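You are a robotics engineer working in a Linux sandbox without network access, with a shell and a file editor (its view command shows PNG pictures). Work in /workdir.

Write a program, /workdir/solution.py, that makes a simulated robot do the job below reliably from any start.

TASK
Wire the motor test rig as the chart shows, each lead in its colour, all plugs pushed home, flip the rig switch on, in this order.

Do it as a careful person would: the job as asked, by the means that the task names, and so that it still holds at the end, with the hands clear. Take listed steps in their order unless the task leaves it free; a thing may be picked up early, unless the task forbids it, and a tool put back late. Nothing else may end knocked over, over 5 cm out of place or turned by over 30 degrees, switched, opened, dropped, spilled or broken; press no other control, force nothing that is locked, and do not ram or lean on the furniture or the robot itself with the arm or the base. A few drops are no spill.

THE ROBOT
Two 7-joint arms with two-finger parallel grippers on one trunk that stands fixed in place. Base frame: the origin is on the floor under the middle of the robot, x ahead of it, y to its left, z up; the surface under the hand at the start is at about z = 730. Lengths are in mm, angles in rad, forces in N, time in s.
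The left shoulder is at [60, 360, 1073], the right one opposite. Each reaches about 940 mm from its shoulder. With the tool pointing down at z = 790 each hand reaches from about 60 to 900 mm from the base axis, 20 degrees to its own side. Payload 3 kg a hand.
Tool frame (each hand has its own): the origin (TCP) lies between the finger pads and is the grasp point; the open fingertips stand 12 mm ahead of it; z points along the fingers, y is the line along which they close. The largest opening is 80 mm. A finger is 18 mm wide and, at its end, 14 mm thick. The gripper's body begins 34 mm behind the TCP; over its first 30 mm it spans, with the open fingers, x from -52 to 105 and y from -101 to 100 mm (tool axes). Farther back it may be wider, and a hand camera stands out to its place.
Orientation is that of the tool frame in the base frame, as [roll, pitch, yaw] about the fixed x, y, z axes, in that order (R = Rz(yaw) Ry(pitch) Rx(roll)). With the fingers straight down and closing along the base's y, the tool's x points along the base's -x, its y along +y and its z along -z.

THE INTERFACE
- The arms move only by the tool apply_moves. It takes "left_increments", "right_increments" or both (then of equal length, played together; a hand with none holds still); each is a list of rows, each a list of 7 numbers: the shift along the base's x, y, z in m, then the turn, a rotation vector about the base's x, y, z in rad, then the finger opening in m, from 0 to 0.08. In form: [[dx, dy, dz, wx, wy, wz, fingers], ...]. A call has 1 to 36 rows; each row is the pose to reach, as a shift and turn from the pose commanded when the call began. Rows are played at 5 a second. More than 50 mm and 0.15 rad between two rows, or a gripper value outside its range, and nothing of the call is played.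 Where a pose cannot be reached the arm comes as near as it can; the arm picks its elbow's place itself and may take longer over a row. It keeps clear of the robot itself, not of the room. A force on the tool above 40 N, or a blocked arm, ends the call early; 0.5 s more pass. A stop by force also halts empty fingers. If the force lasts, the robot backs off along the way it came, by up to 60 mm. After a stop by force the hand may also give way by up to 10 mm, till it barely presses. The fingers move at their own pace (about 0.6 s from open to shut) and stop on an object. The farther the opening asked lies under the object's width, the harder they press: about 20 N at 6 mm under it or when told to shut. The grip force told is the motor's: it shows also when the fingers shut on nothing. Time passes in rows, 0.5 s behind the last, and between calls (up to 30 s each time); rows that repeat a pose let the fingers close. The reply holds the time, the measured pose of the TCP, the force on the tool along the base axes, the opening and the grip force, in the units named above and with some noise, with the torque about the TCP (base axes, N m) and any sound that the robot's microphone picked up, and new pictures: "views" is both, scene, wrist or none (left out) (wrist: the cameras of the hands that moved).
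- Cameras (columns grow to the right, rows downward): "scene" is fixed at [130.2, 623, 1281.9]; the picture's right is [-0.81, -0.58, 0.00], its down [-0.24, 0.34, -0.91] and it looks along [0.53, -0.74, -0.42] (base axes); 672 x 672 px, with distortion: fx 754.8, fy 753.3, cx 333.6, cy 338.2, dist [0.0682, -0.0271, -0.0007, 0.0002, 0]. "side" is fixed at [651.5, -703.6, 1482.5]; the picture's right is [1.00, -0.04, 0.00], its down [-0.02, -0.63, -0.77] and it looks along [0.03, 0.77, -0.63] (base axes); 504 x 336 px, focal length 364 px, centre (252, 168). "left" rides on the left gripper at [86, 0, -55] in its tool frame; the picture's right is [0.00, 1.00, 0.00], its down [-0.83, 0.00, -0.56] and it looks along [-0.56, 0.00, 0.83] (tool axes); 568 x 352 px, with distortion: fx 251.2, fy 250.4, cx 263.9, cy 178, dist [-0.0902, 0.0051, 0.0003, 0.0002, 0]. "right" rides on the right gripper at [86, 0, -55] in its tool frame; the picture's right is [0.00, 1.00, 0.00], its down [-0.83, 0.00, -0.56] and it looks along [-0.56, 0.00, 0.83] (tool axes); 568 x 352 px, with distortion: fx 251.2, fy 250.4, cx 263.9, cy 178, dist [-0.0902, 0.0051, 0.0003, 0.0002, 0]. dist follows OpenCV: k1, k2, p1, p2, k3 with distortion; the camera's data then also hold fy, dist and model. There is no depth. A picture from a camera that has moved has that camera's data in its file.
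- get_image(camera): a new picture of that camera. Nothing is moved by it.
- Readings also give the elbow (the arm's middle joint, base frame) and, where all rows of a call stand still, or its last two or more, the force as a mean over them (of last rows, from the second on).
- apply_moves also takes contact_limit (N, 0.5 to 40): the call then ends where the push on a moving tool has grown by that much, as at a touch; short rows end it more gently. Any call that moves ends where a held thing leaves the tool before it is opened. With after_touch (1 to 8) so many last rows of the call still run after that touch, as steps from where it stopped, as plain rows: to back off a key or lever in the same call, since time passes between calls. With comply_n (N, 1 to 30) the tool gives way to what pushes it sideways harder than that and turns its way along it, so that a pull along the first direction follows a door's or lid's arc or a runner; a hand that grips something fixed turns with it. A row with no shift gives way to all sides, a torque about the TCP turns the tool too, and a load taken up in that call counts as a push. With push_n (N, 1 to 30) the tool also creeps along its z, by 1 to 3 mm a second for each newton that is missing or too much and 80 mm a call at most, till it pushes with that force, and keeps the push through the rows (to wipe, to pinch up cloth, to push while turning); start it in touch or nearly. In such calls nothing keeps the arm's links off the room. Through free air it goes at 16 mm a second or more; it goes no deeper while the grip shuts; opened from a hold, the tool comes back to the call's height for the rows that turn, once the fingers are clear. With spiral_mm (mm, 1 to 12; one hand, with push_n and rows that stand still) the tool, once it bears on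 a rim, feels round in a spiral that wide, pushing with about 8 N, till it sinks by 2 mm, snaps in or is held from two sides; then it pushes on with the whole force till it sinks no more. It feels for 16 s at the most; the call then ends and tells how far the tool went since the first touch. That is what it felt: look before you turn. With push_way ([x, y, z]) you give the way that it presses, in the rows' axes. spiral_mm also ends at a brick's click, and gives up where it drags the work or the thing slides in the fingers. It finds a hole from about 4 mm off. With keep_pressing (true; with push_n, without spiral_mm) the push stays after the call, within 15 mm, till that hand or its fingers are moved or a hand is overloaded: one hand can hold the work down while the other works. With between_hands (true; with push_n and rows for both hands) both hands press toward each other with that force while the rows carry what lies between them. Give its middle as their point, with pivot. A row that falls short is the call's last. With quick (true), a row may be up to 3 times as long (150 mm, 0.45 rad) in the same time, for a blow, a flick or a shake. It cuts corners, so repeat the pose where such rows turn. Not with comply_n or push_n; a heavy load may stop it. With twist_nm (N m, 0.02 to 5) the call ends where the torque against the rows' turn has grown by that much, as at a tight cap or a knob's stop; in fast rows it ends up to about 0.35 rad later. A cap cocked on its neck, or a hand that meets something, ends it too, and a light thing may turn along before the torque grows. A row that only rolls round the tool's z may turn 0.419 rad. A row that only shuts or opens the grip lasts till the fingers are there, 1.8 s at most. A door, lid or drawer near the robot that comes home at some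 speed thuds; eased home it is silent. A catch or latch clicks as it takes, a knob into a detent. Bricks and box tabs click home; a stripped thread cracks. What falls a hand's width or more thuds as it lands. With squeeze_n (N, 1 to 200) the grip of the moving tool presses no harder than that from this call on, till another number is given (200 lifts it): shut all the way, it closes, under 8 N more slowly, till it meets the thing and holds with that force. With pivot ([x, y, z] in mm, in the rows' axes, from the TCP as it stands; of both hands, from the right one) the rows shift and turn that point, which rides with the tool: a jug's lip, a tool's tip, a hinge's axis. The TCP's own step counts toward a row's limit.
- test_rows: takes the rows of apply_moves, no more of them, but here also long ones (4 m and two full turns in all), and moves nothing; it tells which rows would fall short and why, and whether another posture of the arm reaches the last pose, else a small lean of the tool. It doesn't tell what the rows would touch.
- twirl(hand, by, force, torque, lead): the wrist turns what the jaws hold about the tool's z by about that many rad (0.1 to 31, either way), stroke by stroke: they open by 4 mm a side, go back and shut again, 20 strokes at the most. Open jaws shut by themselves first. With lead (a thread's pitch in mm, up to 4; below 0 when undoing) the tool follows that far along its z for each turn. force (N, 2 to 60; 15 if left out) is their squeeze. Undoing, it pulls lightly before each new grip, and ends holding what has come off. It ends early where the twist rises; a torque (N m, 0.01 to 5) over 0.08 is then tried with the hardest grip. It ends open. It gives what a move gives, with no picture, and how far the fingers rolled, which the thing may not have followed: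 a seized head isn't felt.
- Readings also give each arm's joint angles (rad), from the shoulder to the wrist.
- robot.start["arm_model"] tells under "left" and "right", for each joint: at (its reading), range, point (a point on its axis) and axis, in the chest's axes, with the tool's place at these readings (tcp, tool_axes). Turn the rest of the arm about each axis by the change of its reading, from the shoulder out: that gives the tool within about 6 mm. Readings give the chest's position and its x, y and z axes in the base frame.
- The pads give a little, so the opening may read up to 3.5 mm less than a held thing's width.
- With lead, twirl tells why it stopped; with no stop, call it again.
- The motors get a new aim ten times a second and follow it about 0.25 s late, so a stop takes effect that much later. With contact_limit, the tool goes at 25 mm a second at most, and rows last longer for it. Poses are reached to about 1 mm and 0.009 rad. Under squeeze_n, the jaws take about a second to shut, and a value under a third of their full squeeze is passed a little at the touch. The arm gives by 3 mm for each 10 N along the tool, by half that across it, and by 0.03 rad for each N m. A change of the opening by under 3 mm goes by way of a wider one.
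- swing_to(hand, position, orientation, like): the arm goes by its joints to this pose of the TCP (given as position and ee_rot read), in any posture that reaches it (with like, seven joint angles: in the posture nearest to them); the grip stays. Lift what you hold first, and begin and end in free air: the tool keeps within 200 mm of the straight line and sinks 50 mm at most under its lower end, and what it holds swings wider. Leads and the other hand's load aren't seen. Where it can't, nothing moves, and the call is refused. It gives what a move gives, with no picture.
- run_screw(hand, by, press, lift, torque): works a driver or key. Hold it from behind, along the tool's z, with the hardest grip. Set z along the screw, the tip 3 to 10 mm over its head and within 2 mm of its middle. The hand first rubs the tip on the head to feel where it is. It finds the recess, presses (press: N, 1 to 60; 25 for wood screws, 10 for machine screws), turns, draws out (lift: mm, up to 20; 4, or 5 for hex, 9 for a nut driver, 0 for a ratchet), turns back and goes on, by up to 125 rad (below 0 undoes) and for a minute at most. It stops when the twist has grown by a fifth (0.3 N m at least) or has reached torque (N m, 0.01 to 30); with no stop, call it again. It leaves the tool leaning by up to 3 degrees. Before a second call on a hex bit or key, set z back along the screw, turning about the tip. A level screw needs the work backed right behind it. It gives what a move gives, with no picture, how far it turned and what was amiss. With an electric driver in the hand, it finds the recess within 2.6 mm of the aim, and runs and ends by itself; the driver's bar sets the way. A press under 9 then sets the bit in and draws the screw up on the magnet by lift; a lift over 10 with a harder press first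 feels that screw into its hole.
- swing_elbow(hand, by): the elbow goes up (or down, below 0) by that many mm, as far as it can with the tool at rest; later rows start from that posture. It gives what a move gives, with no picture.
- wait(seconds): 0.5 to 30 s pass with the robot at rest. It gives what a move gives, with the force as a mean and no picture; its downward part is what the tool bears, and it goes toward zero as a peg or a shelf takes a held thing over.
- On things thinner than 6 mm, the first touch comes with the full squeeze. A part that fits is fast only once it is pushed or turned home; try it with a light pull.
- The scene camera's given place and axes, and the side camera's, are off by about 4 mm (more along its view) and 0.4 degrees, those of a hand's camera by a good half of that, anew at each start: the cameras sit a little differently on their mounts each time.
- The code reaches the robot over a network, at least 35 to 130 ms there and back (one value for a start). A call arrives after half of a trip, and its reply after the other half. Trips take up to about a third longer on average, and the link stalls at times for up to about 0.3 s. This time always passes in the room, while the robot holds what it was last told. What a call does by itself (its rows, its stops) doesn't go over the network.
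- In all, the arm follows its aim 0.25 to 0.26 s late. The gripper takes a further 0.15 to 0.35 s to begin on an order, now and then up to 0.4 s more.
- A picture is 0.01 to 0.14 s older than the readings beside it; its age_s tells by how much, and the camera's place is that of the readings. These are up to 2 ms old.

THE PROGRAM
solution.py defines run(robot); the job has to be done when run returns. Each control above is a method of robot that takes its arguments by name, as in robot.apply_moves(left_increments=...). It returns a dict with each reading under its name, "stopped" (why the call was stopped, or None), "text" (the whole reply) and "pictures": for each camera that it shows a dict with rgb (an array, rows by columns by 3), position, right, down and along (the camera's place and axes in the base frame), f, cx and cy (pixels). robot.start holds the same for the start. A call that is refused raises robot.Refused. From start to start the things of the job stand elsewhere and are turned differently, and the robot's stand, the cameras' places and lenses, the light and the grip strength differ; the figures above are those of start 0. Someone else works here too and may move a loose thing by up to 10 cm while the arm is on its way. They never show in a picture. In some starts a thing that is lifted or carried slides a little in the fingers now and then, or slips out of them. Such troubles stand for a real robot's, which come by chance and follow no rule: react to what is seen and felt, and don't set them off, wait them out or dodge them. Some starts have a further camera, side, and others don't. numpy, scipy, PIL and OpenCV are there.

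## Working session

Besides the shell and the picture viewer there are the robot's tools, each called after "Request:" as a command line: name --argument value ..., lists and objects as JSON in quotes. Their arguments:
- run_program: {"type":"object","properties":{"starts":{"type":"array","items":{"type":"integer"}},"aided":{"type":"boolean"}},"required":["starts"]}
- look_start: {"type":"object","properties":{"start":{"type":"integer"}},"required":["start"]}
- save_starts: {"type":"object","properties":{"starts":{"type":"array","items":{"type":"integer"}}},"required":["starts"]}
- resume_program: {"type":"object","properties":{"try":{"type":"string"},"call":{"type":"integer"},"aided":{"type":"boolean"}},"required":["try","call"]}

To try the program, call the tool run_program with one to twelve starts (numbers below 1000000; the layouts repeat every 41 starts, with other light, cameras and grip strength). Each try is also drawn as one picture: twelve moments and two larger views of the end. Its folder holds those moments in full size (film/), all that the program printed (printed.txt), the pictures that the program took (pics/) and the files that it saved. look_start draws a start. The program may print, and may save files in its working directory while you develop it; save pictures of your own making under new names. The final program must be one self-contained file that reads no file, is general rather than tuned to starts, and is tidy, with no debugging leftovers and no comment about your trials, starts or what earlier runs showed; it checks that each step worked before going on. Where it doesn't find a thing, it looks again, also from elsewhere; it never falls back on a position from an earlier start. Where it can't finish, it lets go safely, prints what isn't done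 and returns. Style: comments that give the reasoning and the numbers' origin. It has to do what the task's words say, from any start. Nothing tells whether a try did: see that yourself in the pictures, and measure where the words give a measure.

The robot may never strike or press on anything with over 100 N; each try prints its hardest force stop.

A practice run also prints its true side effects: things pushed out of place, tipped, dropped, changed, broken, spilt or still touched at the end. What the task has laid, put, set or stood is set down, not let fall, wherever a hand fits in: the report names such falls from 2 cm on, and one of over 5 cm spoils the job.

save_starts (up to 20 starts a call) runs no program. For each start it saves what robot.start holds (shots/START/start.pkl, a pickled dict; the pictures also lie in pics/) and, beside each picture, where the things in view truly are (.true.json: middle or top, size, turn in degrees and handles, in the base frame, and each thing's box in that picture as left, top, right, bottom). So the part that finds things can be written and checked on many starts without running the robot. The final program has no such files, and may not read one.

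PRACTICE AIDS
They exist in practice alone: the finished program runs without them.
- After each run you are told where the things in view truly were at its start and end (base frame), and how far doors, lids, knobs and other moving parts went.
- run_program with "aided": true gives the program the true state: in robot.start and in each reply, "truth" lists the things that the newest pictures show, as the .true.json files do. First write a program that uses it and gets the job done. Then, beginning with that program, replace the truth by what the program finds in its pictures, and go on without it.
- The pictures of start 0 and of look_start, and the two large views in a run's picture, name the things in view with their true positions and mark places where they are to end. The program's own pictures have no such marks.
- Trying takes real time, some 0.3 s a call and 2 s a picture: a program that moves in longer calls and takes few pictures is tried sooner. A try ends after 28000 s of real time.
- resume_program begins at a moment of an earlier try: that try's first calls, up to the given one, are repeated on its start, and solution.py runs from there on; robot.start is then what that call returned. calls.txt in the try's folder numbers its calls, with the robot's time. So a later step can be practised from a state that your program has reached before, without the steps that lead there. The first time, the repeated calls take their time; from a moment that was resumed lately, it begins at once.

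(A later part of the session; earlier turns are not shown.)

View /workdir/tmp/lay.png

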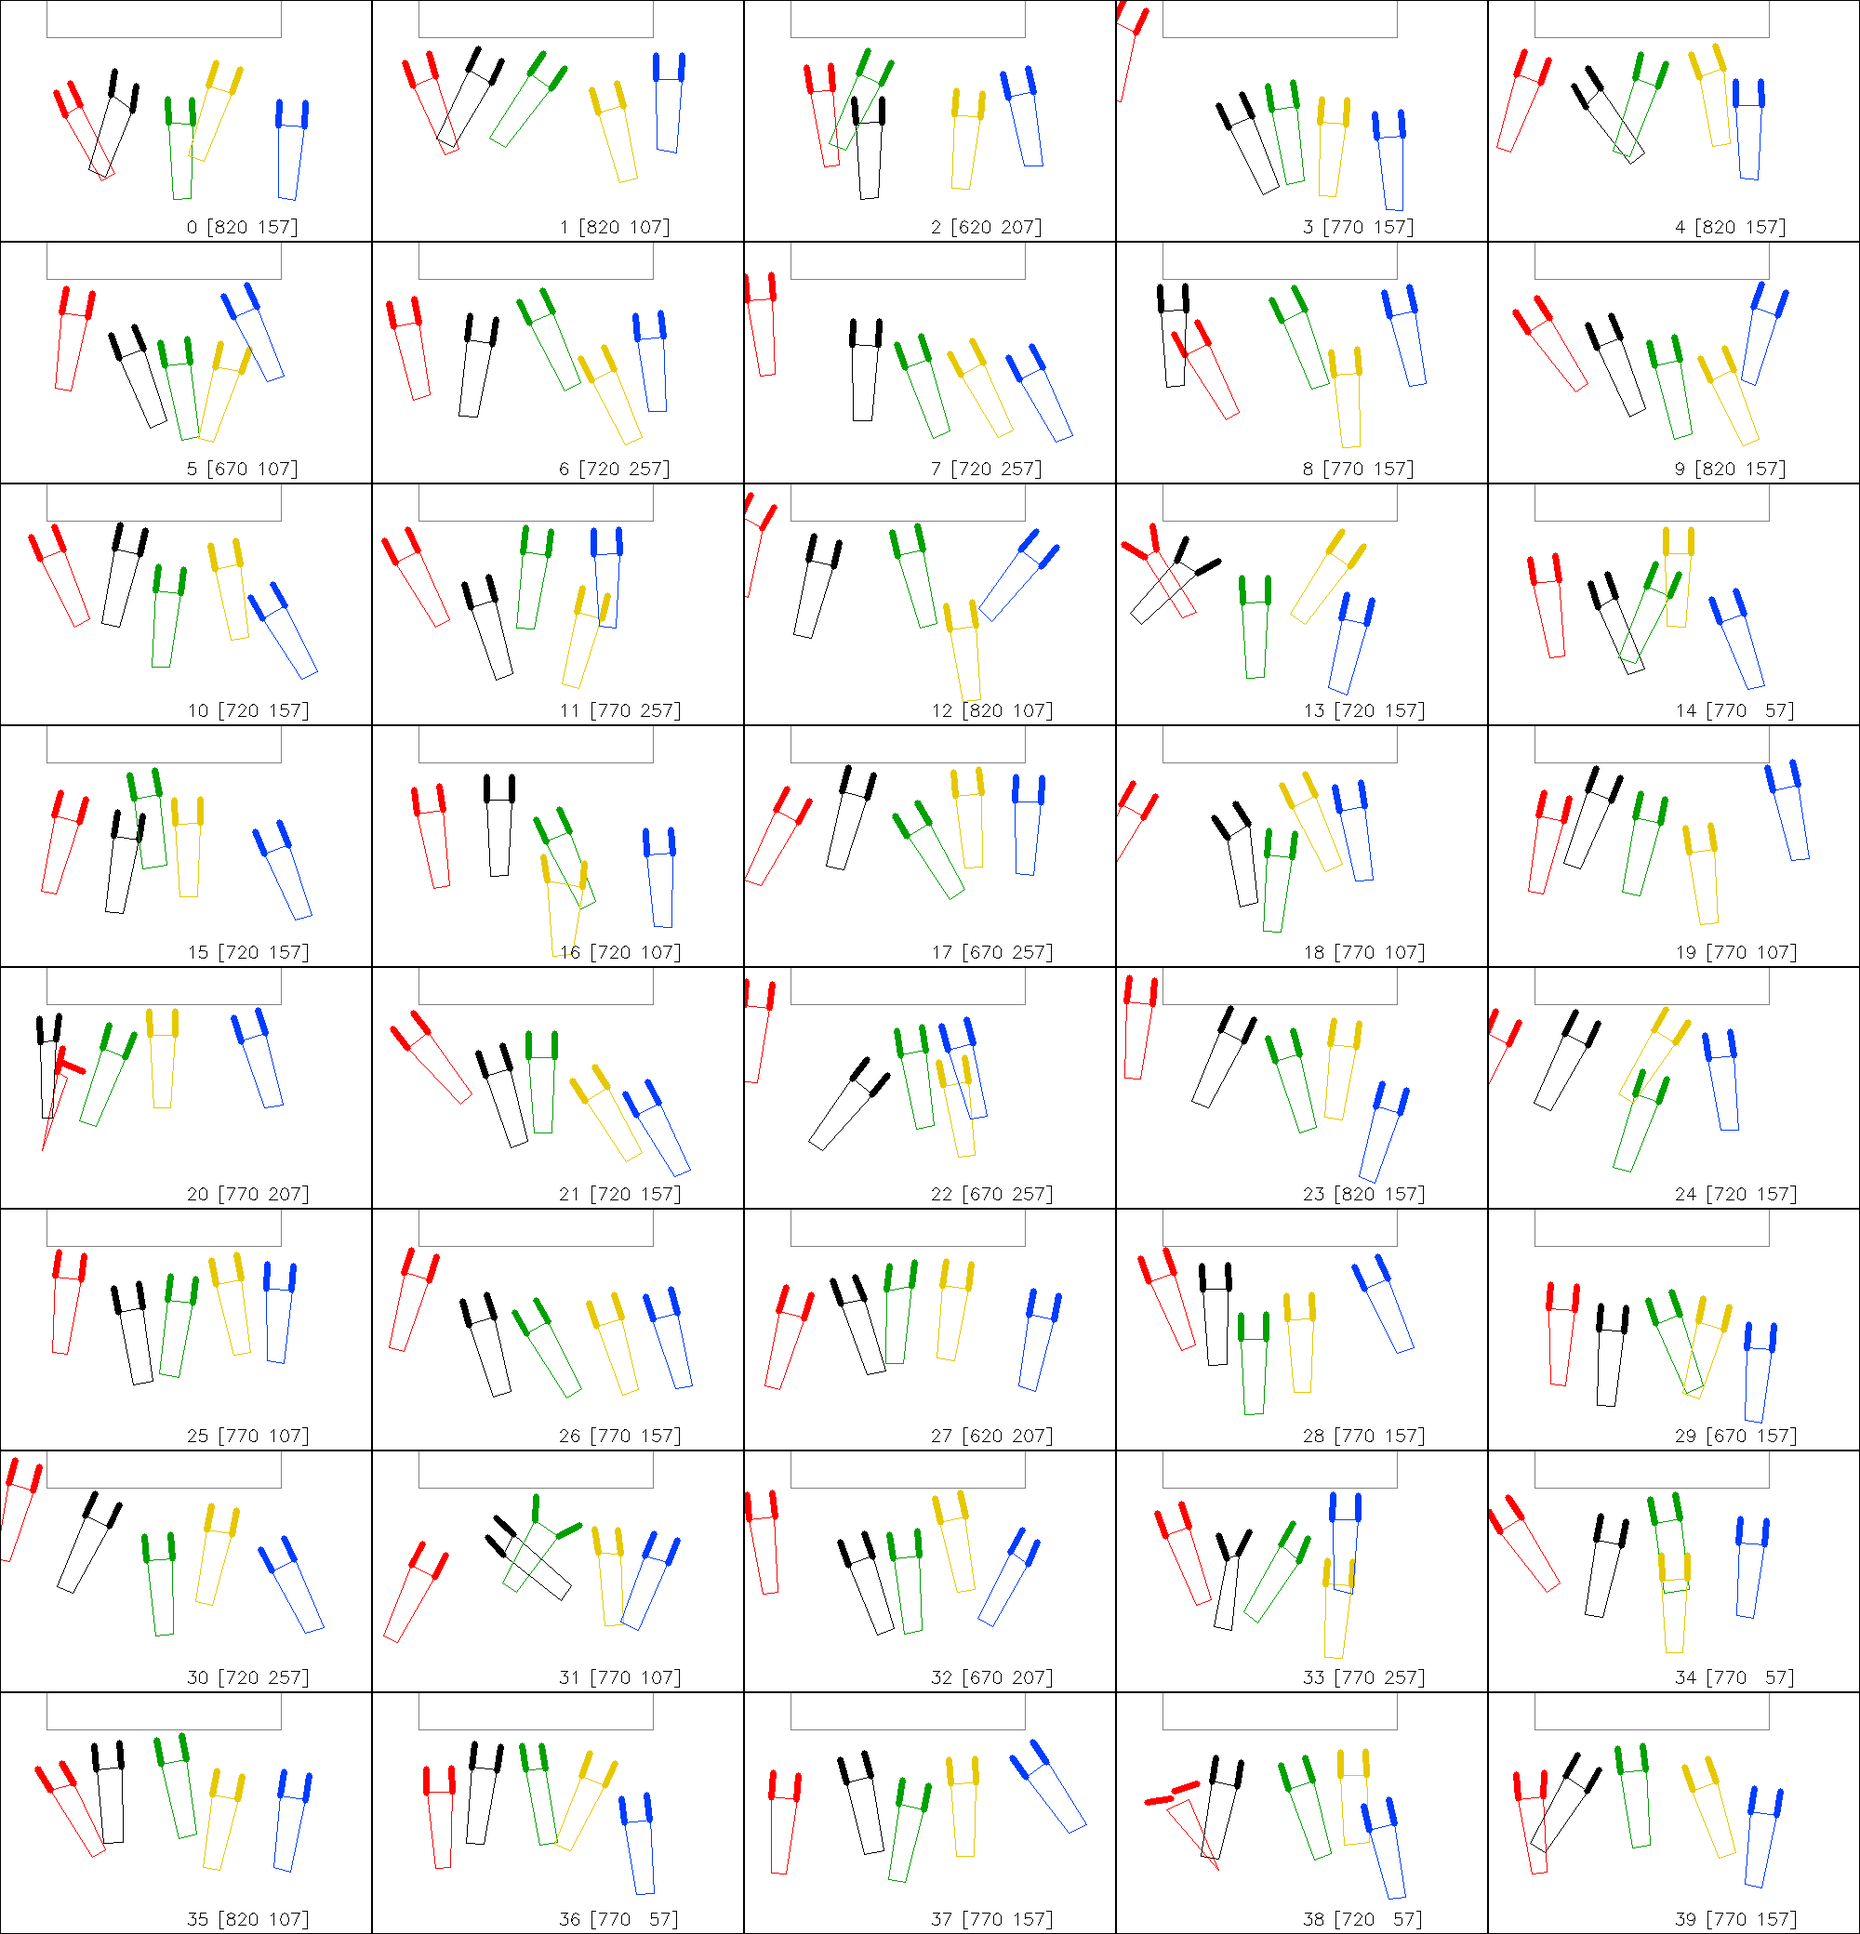

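```bash
cd /workdir; cat > solution.py <<'E'
import numpy as np, pickle
from scipy.spatial.transform import Rotation as Rot
DOWN=np.array([[-1,0,0],[0,1,0],[0,0,-1.]])
def ori(yaw,tilt):
    return Rot.from_euler('z',yaw).as_matrix()@Rot.from_euler('y',-tilt).as_matrix()@DOWN
def run(robot):
    st={'r':robot.start}
    log=[]
    def pose(h):
        r=st['r']; return np.array(r[h+'_position']),Rot.from_euler('xyz',r[h+'_ee_rot']).as_matrix()
    def move(h,p,R,g=0.08,views='none',**kw):
        p0,R0=pose(h); d=np.array(p)-p0; w=Rot.from_matrix(R@R0.T).as_rotvec()
        n=int(max(np.linalg.norm(d)/40,np.linalg.norm(w)/0.13))+1
        rows=[[*(d*k/n/1000),*(w*k/n),g] for k in range(1,n+1)]
        r=robot.apply_moves(**{h+'_increments':rows},views=views,**kw); st['r']=r
        log.append(r)
        print(h,np.round(p),r[h+'_position'],r['stopped'],r['t'])
        return r
    sw=[x for x in robot.start['truth'] if 'switch' in x['name']][0]
    o=np.array([*sw['centre'][:2],0])
    move('left',o+[-200,-40,950],ori(0,0),views='wrist')
    move('left',o+[-130,-40,840],ori(0,0.2),views='wrist')
    move('left',o+[-90,-10,800],ori(0,0.3),views='both')
    print(st['r']['text'])
    move('left',o+[-90,-100,800],ori(0,0.3),views='wrist')
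    move('left',o+[-90,-170,800],ori(0,0.3),views='wrist')
    move('left',o+[-90,-280,800],ori(0,0.3),views='wrist')
    move('left',o+[-120,-170,900],ori(0,0.7),views='wrist')
    move('left',o+[-60,-170,950],ori(0,-0.3),views='wrist')
    move('left',o+[-150,0,900],ori(0,-0.3),views='wrist')
    move('left',o+[-150,0,780],ori(0,0),g=0.03,views='wrist')
    move('right',o+[-200,-250,900],ori(np.pi/2,0.8),views='both')
    move('right',o+[-150,-200,850],ori(np.pi/2,0.6),views='both')
    r=robot.get_image(camera='side'); print(r['text'],list(r))
    pickle.dump(log,open('log.pkl','wb'))
E
```

```text
(no output)
```

Request:
run_program --starts '[10]' --aided true

```text
start 10: the program ran to its end; ended at 22 s after 13 calls; force stops 0; side effects: none; picture: runs/003_start10/film.png
truly, at the start (base frame, mm): red test lead middle [541.0, 169.0, 733.0]; red test plug middle [621.0, 226.0, 736.0], turned 112.0 degrees; red test plug middle [638.0, 184.0, 736.0], turned 112.0 degrees; black test lead middle [542.0, 79.0, 733.0]; black test plug middle [641.0, 79.0, 736.0], turned 77.0 degrees; black test plug middle [631.0, 35.0, 736.0], turned 77.0 degrees; green test lead middle [468.0, -4.0, 733.0]; green test plug middle [566.0, 9.0, 736.0], turned 84.0 degrees; green test plug middle [561.0, -36.0, 736.0], turned 84.0 degrees; yellow test lead middle [515.0, -131.0, 733.0]; yellow test plug middle [604.0, -91.0, 736.0], turned 101.0 degrees; yellow test plug middle [613.0, -136.0, 736.0], turned 101.0 degrees; blue test lead middle [443.0, -237.0, 733.0]; blue test plug middle [514.0, -170.0, 736.0], turned 120.0 degrees; blue test plug middle [537.0, -210.0, 736.0], turned 120.0 degrees; rig switch middle [720.0, 157.0, 813.0],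 slid to 0.0 (shut 0.0, open 10.0)
truly, at the end (base frame, mm): red test lead middle [541.0, 169.0, 733.0]; red test plug middle [621.0, 226.0, 736.0], turned 112.0 degrees; red test plug middle [638.0, 184.0, 736.0], turned 112.0 degrees; black test lead middle [542.0, 79.0, 733.0]; black test plug middle [641.0, 79.0, 736.0], turned 77.0 degrees; black test plug middle [631.0, 35.0, 736.0], turned 77.0 degrees; green test lead middle [468.0, -4.0, 733.0]; green test plug middle [566.0, 9.0, 736.0], turned 84.0 degrees; green test plug middle [561.0, -36.0, 736.0], turned 84.0 degrees; yellow test lead middle [515.0, -131.0, 733.0]; yellow test plug middle [604.0, -91.0, 736.0], turned 101.0 degrees; yellow test plug middle [613.0, -136.0, 736.0], turned 101.0 degrees; blue test lead middle [443.0, -237.0, 733.0]; blue test plug middle [514.0, -170.0, 736.0], turned 120.0 degrees; blue test plug middle [537.0, -210.0, 736.0], turned 120.0 degrees; rig switch middle [720.0, 157.0, 813.0], slid to 0.0 (shut 0.0, open 10.0)
truly, parts that move: rig switch slides from 0 (shut) to 10 (open) mm: 0 at the start, 0 to 0 on the way, 0 at the end
left [520. 117. 950.] [520.8, 118.7, 949.9] None 2.0
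left [590. 117. 840.] [587.5, 116.6, 837.9] None 3.6
left [630. 147. 800.] [631.5, 145.7, 801.6] None 4.6
t: 4.6
left_position: [631.5, 145.7, 801.6]
left_ee_rot: [-3.14, 0.302, 3.138]
left_force: [0.1, 0.2, 1.0]
left_ft_torque: [0.01, 0.02, 0.0]
left_grip_width: 80.0
left_gripper_force: 0.0
left_joint angles: [0.326, 0.571, -0.009, 2.135, -0.529, 0.171, 0.826]
left_elbow: [287.2, 285.9, 1296.8]
right_position: [531.1, -146.0, 1115.5]
right_ee_rot: [3.142, 0.0, -3.141]
right_force: [0.8, 0.4, 1.5]
right_ft_torque: [0.01, -0.01, 0.01]
right_grip_width: 80.2
right_gripper_force: 0.1
right_joint angles: [0.318, -0.12, 0.105, 2.093, 0.014, 1.169, 0.417]
right_elbow: [99.3, -338.8, 1397.3]
left joints allow a turn about the tool's z of: [4.887, -2.443]
chest position: [-0.1, 0.0, 1073.2]
chest axes: [[1.0, 0.0, 0.0002], [0.0, 1.0, 0.0001], [-0.0002, -0.0001, 1.0]]
left [630.  57. 800.] [629.3, 59.7, 800.1] None 5.8
left [630. -13. 800.] [631.8, -14.2, 800.3] None 7.5
left [ 630. -123.  800.] [630.2, -124.9, 800.4] None 8.9
left [600. -13. 900.] [599.0, -12.9, 898.6] None 12.1
left [660. -13. 950.] [613.6, -12.4, 912.2] None 14.1
left [570. 157. 900.] [569.6, 156.8, 900.3] None 16.0
left [570. 157. 780.] [567.5, 157.3, 781.5] None 17.6
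right [520. -93. 900.] [518.6, -93.9, 900.1] None 21.0
right [570. -43. 850.] [572.0, -42.3, 849.2] None 22.2
taken ['stopped', 'text', 'taken', 'truth', 'pictures']
```

```bash
cd /workdir; ls runs/003_start10 runs/003_start10/pics runs/003_start10/film; cat runs/003_start10/calls.txt | cut -c1-200; cat > tmp/mont.py <<'E'
import sys,cv2,numpy as np
# usage: mont.py out cols scale files...
out,cols,sc=sys.argv[1],int(sys.argv[2]),float(sys.argv[3])
ims=[]
for f in sys.argv[4:]:
    im=cv2.imread(f); im=cv2.resize(im,None,fx=sc,fy=sc,interpolation=cv2.INTER_CUBIC if sc>1 else cv2.INTER_AREA)
    cv2.putText(im,f.split('/')[-1][:-4],(5,15),0,.5,(0,255,255),1); ims.append(im)
H=max(i.shape[0] for i in ims);W=max(i.shape[1] for i in ims)
rows=(len(ims)+cols-1)//cols
m=np.zeros((rows*H,cols*W,3),np.uint8)
for k,i in enumerate(ims): m[k//cols*H:k//cols*H+i.shape[0],k%cols*W:k%cols*W+i.shape[1]]=i
cv2.imwrite(out,m)
E
python3 tmp/mont.py tmp/a.png 3 1.15 $(ls runs/003_start10/pics/*_left.png runs/003_start10/pics/*_right.png | grep -v 000_)
```

```text
runs/003_start10:
calls.txt
film
film.png
log.pkl
pics
printed.txt
solution.py

runs/003_start10/film:
00_0s.png
01_5s.png
02_5s.png
03_12s.png
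04_12s.png
05_18s.png
06_18s.png
07_21s.png
08_21s.png
09_22s.png
10_22s.png
11_22s.png

runs/003_start10/pics:
000_left.json
000_left.png
000_right.json
000_right.png
000_scene.json
000_scene.png
000_side.json
000_side.png
001_left.json
001_left.png
002_left.json
002_left.png
003_left.json
003_left.png
003_scene.json
003_scene.png
004_left.json
004_left.png
005_left.json
005_left.png
006_left.json
006_left.png
007_left.json
007_left.png
009_left.json
009_left.png
010_left.json
010_left.png
011_left.json
011_left.png
013_right.json
013_right.png
013_scene.json
013_scene.png
014_right.json
014_right.png
014_scene.json
014_scene.png
015_side.json
015_side.png
1 2.0 s apply_moves
2 3.6 s apply_moves
3 4.6 s apply_moves
4 5.8 s apply_moves
5 7.5 s apply_moves
6 8.9 s apply_moves
7 12.1 s apply_moves
8 14.1 s apply_moves
9 16.0 s apply_moves
10 17.6 s apply_moves
11 21.0 s apply_moves
12 22.2 s apply_moves
13 22.4 s get_image
```

View /workdir/tmp/a.png

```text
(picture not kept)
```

```bash
cd /workdir; python3 - <<'E'
import cv2,numpy as np
R='runs/003_start10/pics/'
a=cv2.imread(R+'014_right.png')[::-1,::-1]
b=cv2.imread(R+'013_scene.png')
a=cv2.resize(a[0:352,150:568],None,fx=2.8,fy=2.8,interpolation=cv2.INTER_CUBIC)
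b=cv2.resize(b[100:560,200:600],None,fx=2.14,fy=2.14,interpolation=cv2.INTER_CUBIC)
h=min(a.shape[0],b.shape[0])
cv2.imwrite('tmp/a.png',np.hstack([a[:h],b[:h]]))
E
```

```text
(no output)
```

View /workdir/tmp/a.png

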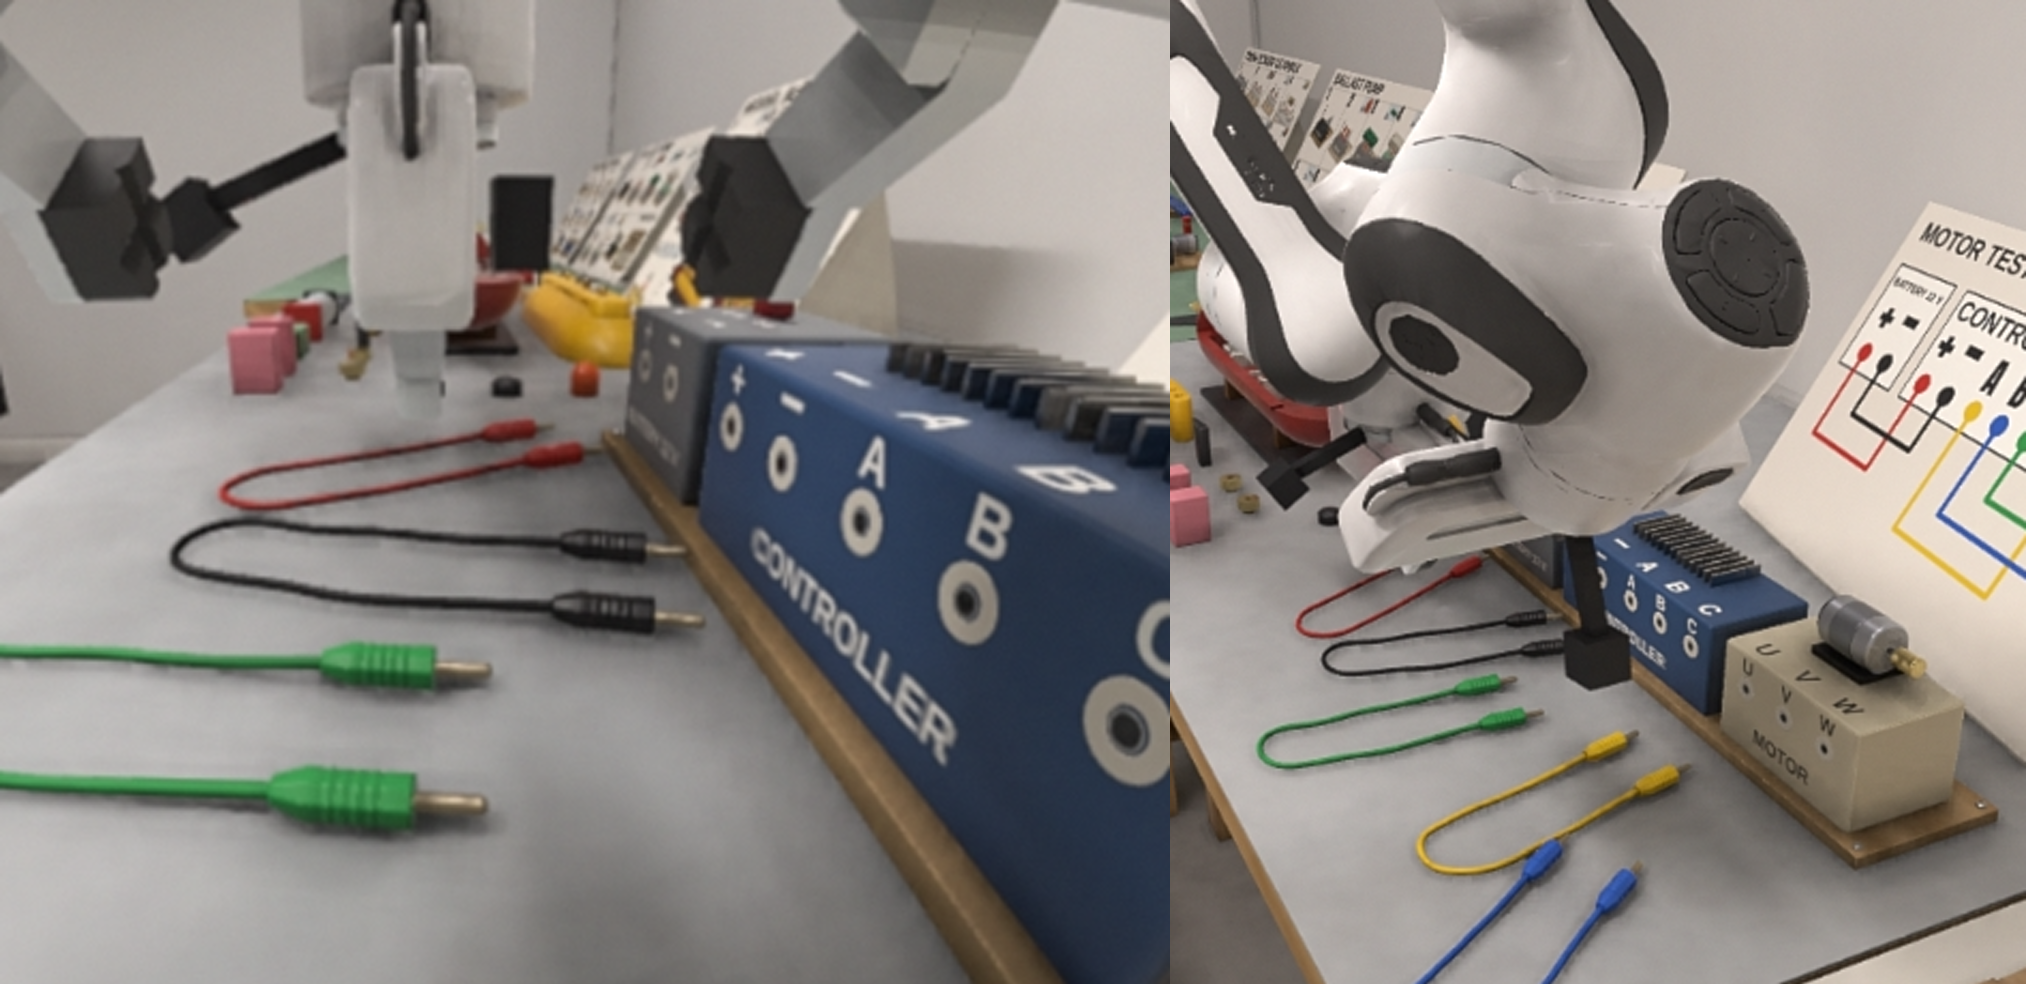

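```bash
cd /workdir; cat > tmp/cam.py <<'E'
import numpy as np,cv2,json,pickle
class Cam:
    def __init__(s,p):
        s.p=np.array(p['position'],float); s.R=np.array([p['right'],p['down'],p['along']],float)
        u,_,v=np.linalg.svd(s.R); s.R=u@v
        s.K=np.array([[p['f'],0,p['cx']],[0,p.get('fy',p['f']),p['cy']],[0,0,1.]]); s.d=np.array(p.get('dist',[0]*5),float)
        s.rgb=p.get('rgb')
    def proj(s,P):
        P=np.asarray(P,float); q=(P-s.p)@s.R.T
        x=q[...,0]/q[...,2];y=q[...,1]/q[...,2];r=x*x+y*y;k1,k2,p1,p2,k3=s.d
        f=1+k1*r+k2*r*r+k3*r**3
        u=x*f+2*p1*x*y+p2*(r+2*x*x); v=y*f+p1*(r+2*y*y)+2*p2*x*y
        return np.stack([u*s.K[0,0]+s.K[0,2],v*s.K[1,1]+s.K[1,2]],-1)
    def ray(s,uv):
        uv=np.asarray(uv,float).reshape(-1,1,2)
        n=cv2.undistortPointsIter(uv,s.K,s.d,None,None,(3,30,1e-6)).reshape(-1,2)
        d=np.c_[n,np.ones(len(n))]@s.R
        return d/np.linalg.norm(d,axis=1,keepdims=True)
    def hit(s,uv,ax,val):
        d=s.ray(uv); return s.p+d*((val-s.p[ax])/d[:,ax])[:,None]
def load(f):
    p=json.load(open(f[:-4]+'.json')); p['rgb']=cv2.imread(f)[:,:,::-1].copy(); return Cam(p)
def tri(obs):
    A=np.zeros((3,3));b=np.zeros(3)
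    for c,uv in obs:
        d=c.ray(uv)[0];M=np.eye(3)-np.outer(d,d);A+=M;b+=M@c.p
    X=np.linalg.solve(A,b); return X,[np.round(c.proj(X)-uv,1) for c,uv in obs]
def warp(c,P):
    uv=c.proj(P).astype(np.float32)
    return cv2.remap(c.rgb,uv[...,0],uv[...,1],cv2.INTER_CUBIC)
E
python3 - <<'E'
import sys; sys.path.insert(0,'tmp')
from cam import *
R='runs/003_start10/pics/'
C={k:load(R+f'{k:03d}_left.png') for k in [1,2,3,4,5,6,7,9,10]}
s=1.15
def px(k,x,y):
    i=[1,2,3,4,5,6,7,9,10].index(k); return (C[k],np.array([(x-653*(i%3))/s,(y-405*(i//3))/s]))
print('bat-',tri([px(1,316,268),px(2,982,291),px(3,1584,309),px(5,1238,706),px(7,511,941)]))
print('bat+',tri([px(1,349,268),px(2,1036,291),px(3,1660,309),px(4,518,713),px(7,556,943)]))
print('c+',tri([px(1,259,268),px(2,888,291),px(3,1390,303),px(4,325,718),px(7,426,937)]))
print('A',tri([px(1,189,267),px(5,975,717),px(6,1843,710),px(7,315,936)]))
print('U',tri([px(4,0,0),px(5,716,708),px(6,1585,716),px(7,128,940)][1:]))
print('W',tri([px(1,31,262),px(7,39,943),px(9,702,956)]))
out=[]
for k in [1,2,3,4,5,6,7,9]:
    y,z=np.meshgrid(np.arange(210,-210,-.25),np.arange(830,730,-.25))
    w=warp(C[k],np.stack([np.full_like(y,680),y,z],-1)); out.append(w[60:300])
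cv2.imwrite('tmp/a.png',np.vstack(out)[:,:,::-1])
E
```

```text
bat- (array([670.45839107, 133.88163577, 782.86433871]), [array([0.1, 0.1]), array([0.3, 0.6]), array([-0.5, -0.1]), array([ 0.3, -0. ]), array([-0.2, -0.6])])
bat+ (array([670.25570147, 170.01714435, 783.10318997]), [array([0., 0.]), array([0.2, 0.4]), array([-0.3,  0. ]), array([1.1, 0.2]), array([-0.7, -0.5])])
c+ (array([650.81275103,  67.96060283, 792.45760168]), [array([-5.1, -5.6]), array([-11.2,  -0.7]), array([27.9,  7.7]), array([-2.6,  7.8]), array([ 8.3, -1.7])])
A (array([669.32812371,  -5.62684847, 783.30366627]), [array([ 1. , -0.1]), array([-1.5,  0.1]), array([ 1.3, -0. ]), array([-1.1,  0.4])])
U (array([ 671.28971489, -136.07891798,  781.97145225]), [array([0.4, 0.6]), array([-0.1,  0.2]), array([-0.3, -0.5])])
W (array([ 672.1824996 , -211.09886051,  780.96107985]), [array([0.1, 0.2]), array([-0.8,  0.1]), array([ 0.5, -0.3])])
```

```bash
cd /workdir; python3 - <<'E'
import sys; sys.path.insert(0,'tmp')
from cam import *
R='runs/003_start10/pics/'
C={k:load(R+f'{k:03d}_left.png') for k in [1,2,3,4,5,6,7,9,10]}
out=[]
for k in [1,2,4,5,6,7]:
    y,z=np.meshgrid(np.arange(220,-260,-.25),np.arange(815,745,-.25))
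    w=warp(C[k],np.stack([np.full_like(y,670),y,z],-1)).copy()
    for yy in [170,134,66,30,-6,-42,-78,-136,-172,-208]:
        cv2.drawMarker(w,(int((220-yy)*4),int((815-783)*4)),(255,0,0),0,16,1)
    out.append(w); print(C[k].p)
cv2.imwrite('tmp/a.png',np.vstack(out)[:,:,::-1])
E
```

```text
[ 435.5  119.4 1004.6]
[492.9 117.2 874.2]
[531.6  59.4 826.8]
[533.9 -13.4 826.9]
[ 532.5 -124.2  827.3]
[498.3 -11.9 884.7]
```

View /workdir/tmp/a.png

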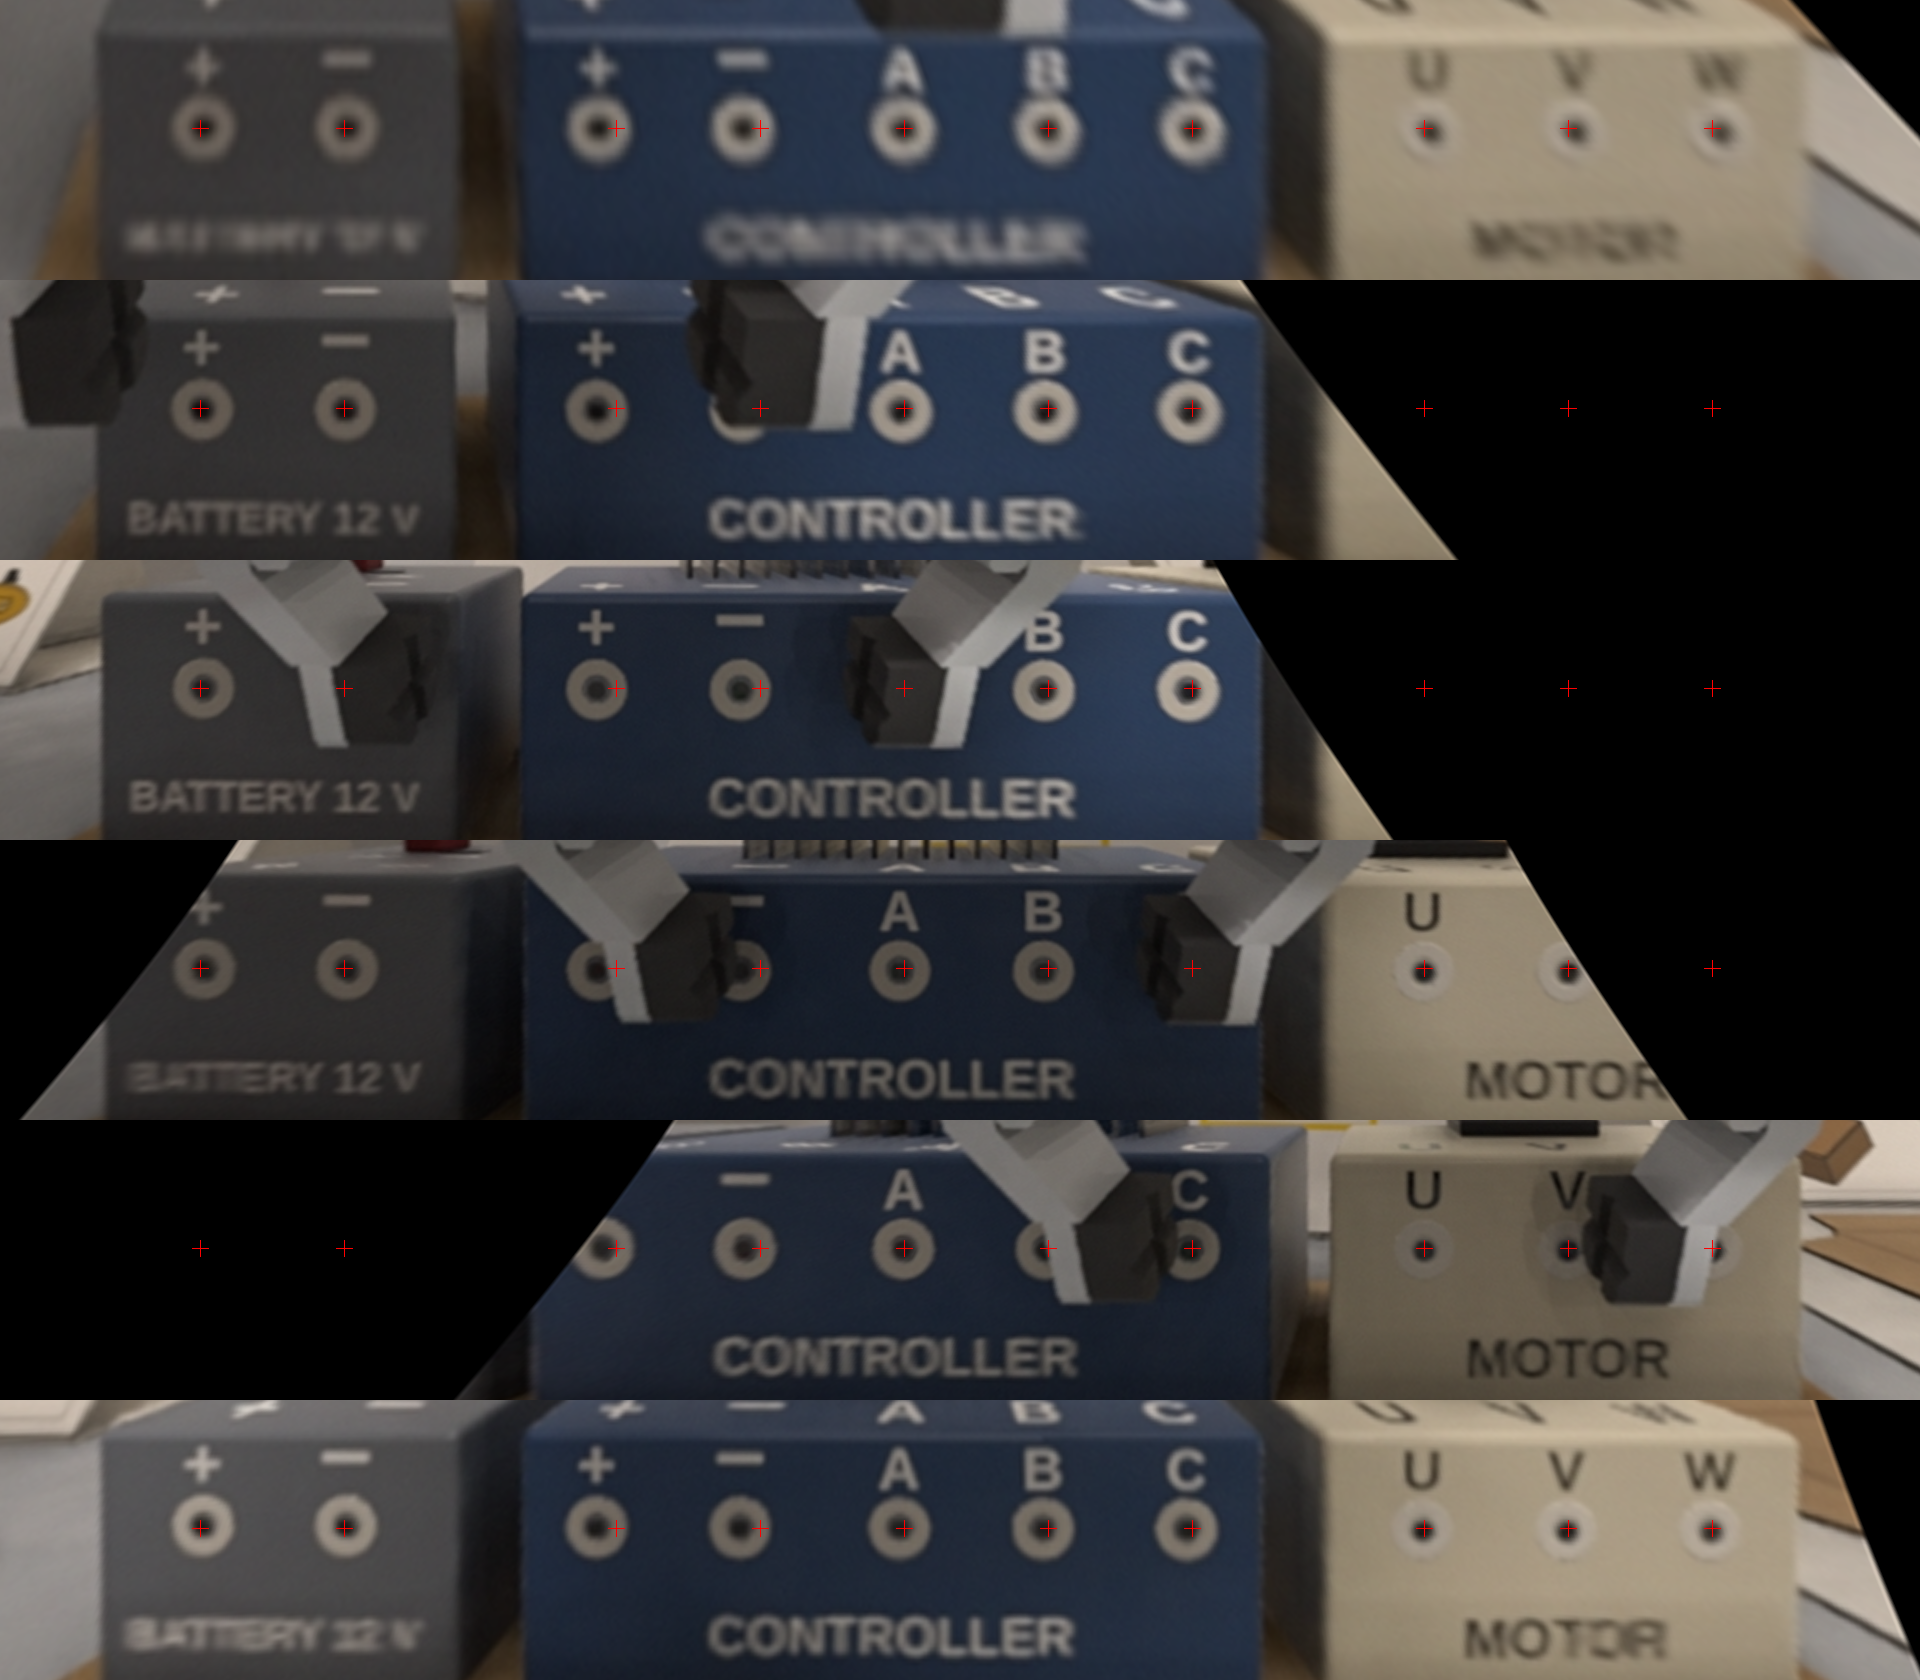

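```bash
cd /workdir; cat > solution.py <<'E'
import numpy as np, pickle
from scipy.spatial.transform import Rotation as Rot
DOWN=np.array([[-1,0,0],[0,1,0],[0,0,-1.]])
def ori(yaw,tilt):
    return Rot.from_euler('z',yaw).as_matrix()@Rot.from_euler('y',-tilt).as_matrix()@DOWN
def run(robot):
    st={'r':robot.start}
    log=[]
    def pose(h):
        r=st['r']; return np.array(r[h+'_position']),Rot.from_euler('xyz',r[h+'_ee_rot']).as_matrix()
    cmd={h:pose(h) for h in ('left','right')}
    def move(h,p,R,g=0.08,views='none',hold=0,step=40,**kw):
        p0,R0=cmd[h]; d=np.array(p)-p0; w=Rot.from_matrix(R@R0.T).as_rotvec()
        n=int(max(np.linalg.norm(d)/step,np.linalg.norm(w)/0.13))+1
        rows=[[*(d*k/n/1000),*(w*k/n),g] for k in range(1,n+1)]
        rows+=[rows[-1]]*hold
        r=robot.apply_moves(**{h+'_increments':rows},views=views,**kw); st['r']=r
        log.append(r)
        cmd[h]=(np.array(p,float),R)
        e=pose(h)[0]-p; ew=Rot.from_matrix(pose(h)[1]@R.T).as_rotvec()
        if r['stopped'] or np.linalg.norm(e)>6 or 'push_n' in kw: cmd[h]=pose(h)
        print(r['t'],h,np.round(p,1),'err',e.round(1),ew.round(3),'F',r[h+'_force'],'g',r[h+'_grip_width'],r[h+'_gripper_force'],r['stopped'],[k for k in r if k not in robot.start])
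        return r
    def plugs(c):
        return [x for x in st['r']['truth'] if x['name']==c+' test plug']
    def show(c):
        print('   ',[(x['centre'],x.get('yaw'),x.get('tilt')) for x in plugs(c)])
    sw=[x for x in robot.start['truth'] if 'switch' in x['name']][0]
    o=np.array([*sw['centre'][:2],0])
    T=0.2
    pl=plugs('green')[1]
    h='right'
    a=np.radians(pl['yaw']-90); d=np.array([np.cos(a),np.sin(a),0]); c=np.array(pl['centre']); c[2]=735.6
    G=c-d*(5+8.5*np.tan(T))+[0,0,8.8]
    move('left',o+[-170,60,900],ori(-1.2,0.6))
    move(h,G+[0,0,80],ori(a,T),g=.03,views='wrist')
    move(h,G+[0,0,15],ori(a,T),g=.03,views='wrist')
    move(h,G,ori(a,T),g=.03,views='wrist',step=5)
    move(h,G,ori(a,T),g=.03,hold=2)
    move(h,G,ori(a,T),g=0,hold=3,views='both'); show('green'); print(st['r']['text'])
    move(h,G+[0,0,60],ori(a,T),g=0,views='both',step=20); show('green')
    S=o+[-50,-234,783]
    off=np.array([22.5+5+8.5*np.tan(T),0,-8.8])
    move(h,S-off+[-20,0,0],ori(0,T),g=0,views='both',step=20); show('green')
    move(h,S-off+[-4,0,0],ori(0,T),g=0,views='both',step=5); show('green')
    move(h,S-off+[-4,0,0],ori(0,T),g=0,hold=3)
    for k in range(-2,21,2):
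        r=move(h,S-off+[k,0,0],ori(0,T),g=0,hold=2,views='scene' if k%4==0 else 'none'); show('green')
        if 'sound' in r['text']: print(r['text'])
        if abs(r[h+'_force'][0])>22: break
    robot.get_image(camera='left');robot.get_image(camera='right')
    p=pose(h)[0]
    move(h,p,ori(0,T),g=.025,hold=2,views='both'); show('green')
    move(h,p+[-10,0,50],ori(0,T),g=.025,views='both'); show('green')
    move(h,p+[-60,0,120],ori(0,0),g=.08,views='both'); show('green')
    print(st['r']['truth'])
    pickle.dump(log,open('log.pkl','wb'))
E
```

```text
(no output)
```

Request:
run_program --starts '[10]' --aided true

```text
start 10: the program ran to its end; ended at 35 s after 27 calls; force stops 0; side effects: none; picture: runs/004_start10/film.png
truly, at the start (base frame, mm): red test lead middle [541.0, 169.0, 733.0]; red test plug middle [621.0, 226.0, 736.0], turned 112.0 degrees; red test plug middle [638.0, 184.0, 736.0], turned 112.0 degrees; black test lead middle [542.0, 79.0, 733.0]; black test plug middle [641.0, 79.0, 736.0], turned 77.0 degrees; black test plug middle [631.0, 35.0, 736.0], turned 77.0 degrees; green test lead middle [468.0, -4.0, 733.0]; green test plug middle [566.0, 9.0, 736.0], turned 84.0 degrees; green test plug middle [561.0, -36.0, 736.0], turned 84.0 degrees; yellow test lead middle [515.0, -131.0, 733.0]; yellow test plug middle [604.0, -91.0, 736.0], turned 101.0 degrees; yellow test plug middle [613.0, -136.0, 736.0], turned 101.0 degrees; blue test lead middle [443.0, -237.0, 733.0]; blue test plug middle [514.0, -170.0, 736.0], turned 120.0 degrees; blue test plug middle [537.0, -210.0, 736.0], turned 120.0 degrees; rig switch middle [720.0, 157.0, 813.0], slid to 0.0 (shut 0.0, open 10.0)
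truly, at the end (base frame, mm): red test lead middle [541.0, 169.0, 733.0]; red test plug middle [621.0, 226.0, 736.0], turned 112.0 degrees; red test plug middle [638.0, 184.0, 736.0], turned 112.0 degrees; black test lead middle [542.0, 79.0, 733.0]; black test plug middle [641.0, 79.0, 736.0], turned 77.0 degrees; black test plug middle [631.0, 35.0, 736.0], turned 77.0 degrees; green test lead middle [548.0, -78.0, 749.0]; green test plug middle [572.0, 25.0, 736.0], turned 143.0 degrees; green test plug middle [662.0, -77.0, 783.0], turned 90.0 degrees; yellow test lead middle [515.0, -131.0, 733.0]; yellow test plug middle [604.0, -91.0, 736.0], turned 101.0 degrees; yellow test plug middle [613.0, -136.0, 736.0], turned 101.0 degrees; blue test lead middle [443.0, -237.0, 733.0]; blue test plug middle [514.0, -170.0, 736.0], turned 120.0 degrees; blue test plug middle [537.0, -210.0, 736.0], turned 120.0 degrees; rig switch middle [720.0, 157.0, 813.0], slid to 0.0 (shut 0.0, open 10.0)
truly, parts that move: rig switch slides from 0 (shut) to 10 (open) mm: 0 at the start, 0 to 0 on the way, 0 at the end
.0, 733.0], 'corners': [[479.0, 156.0, 732.0], [495.0, 129.0, 732.0], [618.0, 176.0, 736.0], [601.0, 218.0, 736.0]], 'top_z': 736.0}, {'name': 'red test plug', 'centre': [621.0, 226.0, 736.0], 'size': [11.0, 11.0, 45.0], 'yaw': 112.0, 'tilt': 90, 'foot_top_z': [730.0, 741.0]}, {'name': 'red test plug', 'centre': [638.0, 184.0, 736.0], 'size': [11.0, 11.0, 45.0], 'yaw': 112.0, 'tilt': 90, 'foot_top_z': [730.0, 741.0]}, {'name': 'black test lead', 'centre': [542.0, 79.0, 733.0], 'corners': [[480.0, 77.0, 732.0], [610.0, 39.0, 736.0], [620.0, 84.0, 736.0], [486.0, 108.0, 732.0]], 'top_z': 736.0}, {'name': 'black test plug', 'centre': [641.0, 79.0, 736.0], 'size':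 [11.0, 11.0, 45.0], 'yaw': 77.0, 'tilt': 90, 'foot_top_z': [730.0, 741.0]}, {'name': 'black test plug', 'centre': [631.0, 35.0, 736.0], 'size': [11.0, 11.0, 45.0], 'yaw': 77.0, 'tilt': 90, 'foot_top_z': [730.0, 741.0]}, {'name': 'green test lead', 'centre': [548.0, -78.0, 749.0], 'corners': [[496.0, -108.0, 735.0], [519.0, -128.0, 746.0], [641.0, -77.0, 783.0], [559.0, 8.0, 736.0]], 'top_z': 783.0}, {'name': 'green test plug', 'centre': [572.0, 25.0, 736.0], 'size': [11.0, 11.0, 45.0], 'yaw': 143.0, 'tilt': 90, 'foot_top_z': [729.0, 743.0]}, {'name': 'green test plug', 'centre': [662.0, -77.0, 783.0], 'size': [11.0, 11.0, 45.0], 'yaw': 90.0, 'tilt': 91, 'foot_top_z': [777.0, 789.0]}, {'name': 'yellow test lead', 'centre': [515.0, -131.0, 733.0], 'corners': [[456.0, -124.0, 732.0], [461.0, -155.0, 732.0], [592.0, -140.0, 736.0], [583.0, -95.0, 736.0]], 'top_z': 736.0}, {'name': 'yellow test plug', 'centre': [604.0, -91.0, 736.0], 'size': [11.0, 11.0, 45.0], 'yaw': 101.0, 'tilt': 90, 'foot_top_z': [730.0, 741.0]}, {'name': 'yellow test plug', 'centre': [613.0, -136.0, 736.0], 'size': [11.0, 11.0, 45.0], 'yaw': 101.0, 'tilt': 90, 'foot_top_z': [730.0, 741.0]}, {'name': 'blue test lead', 'centre': [443.0, -237.0, 733.0], 'corners': [[386.0, -251.0, 732.0], [399.0, -279.0, 732.0], [518.0, -221.0, 736.0], [495.0, -181.0, 736.0]], 'top_z': 736.0}, {'name': 'blue test plug', 'centre': [514.0, -170.0, 736.0], 'size': [11.0, 11.0, 45.0], 'yaw': 120.0, 'tilt': 90, 'foot_top_z': [730.0, 741.0]}, {'name': 'blue test plug', 'centre': [537.0, -210.0, 736.0], 'size': [11.0, 11.0, 45.0], 'yaw': 120.0, 'tilt': 90, 'foot_top_z': [730.0, 741.0]}, {'name': 'rig switch', 'centre': [720.0, 157.0, 813.0], 'handles': [[720.0, 157.0, 814.0]], 'moves': 'slides', 'axis': [0.0, -1.0, 0.0], 'now': 0.0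, 'shut_open': [0.0, 10.0]}]
```

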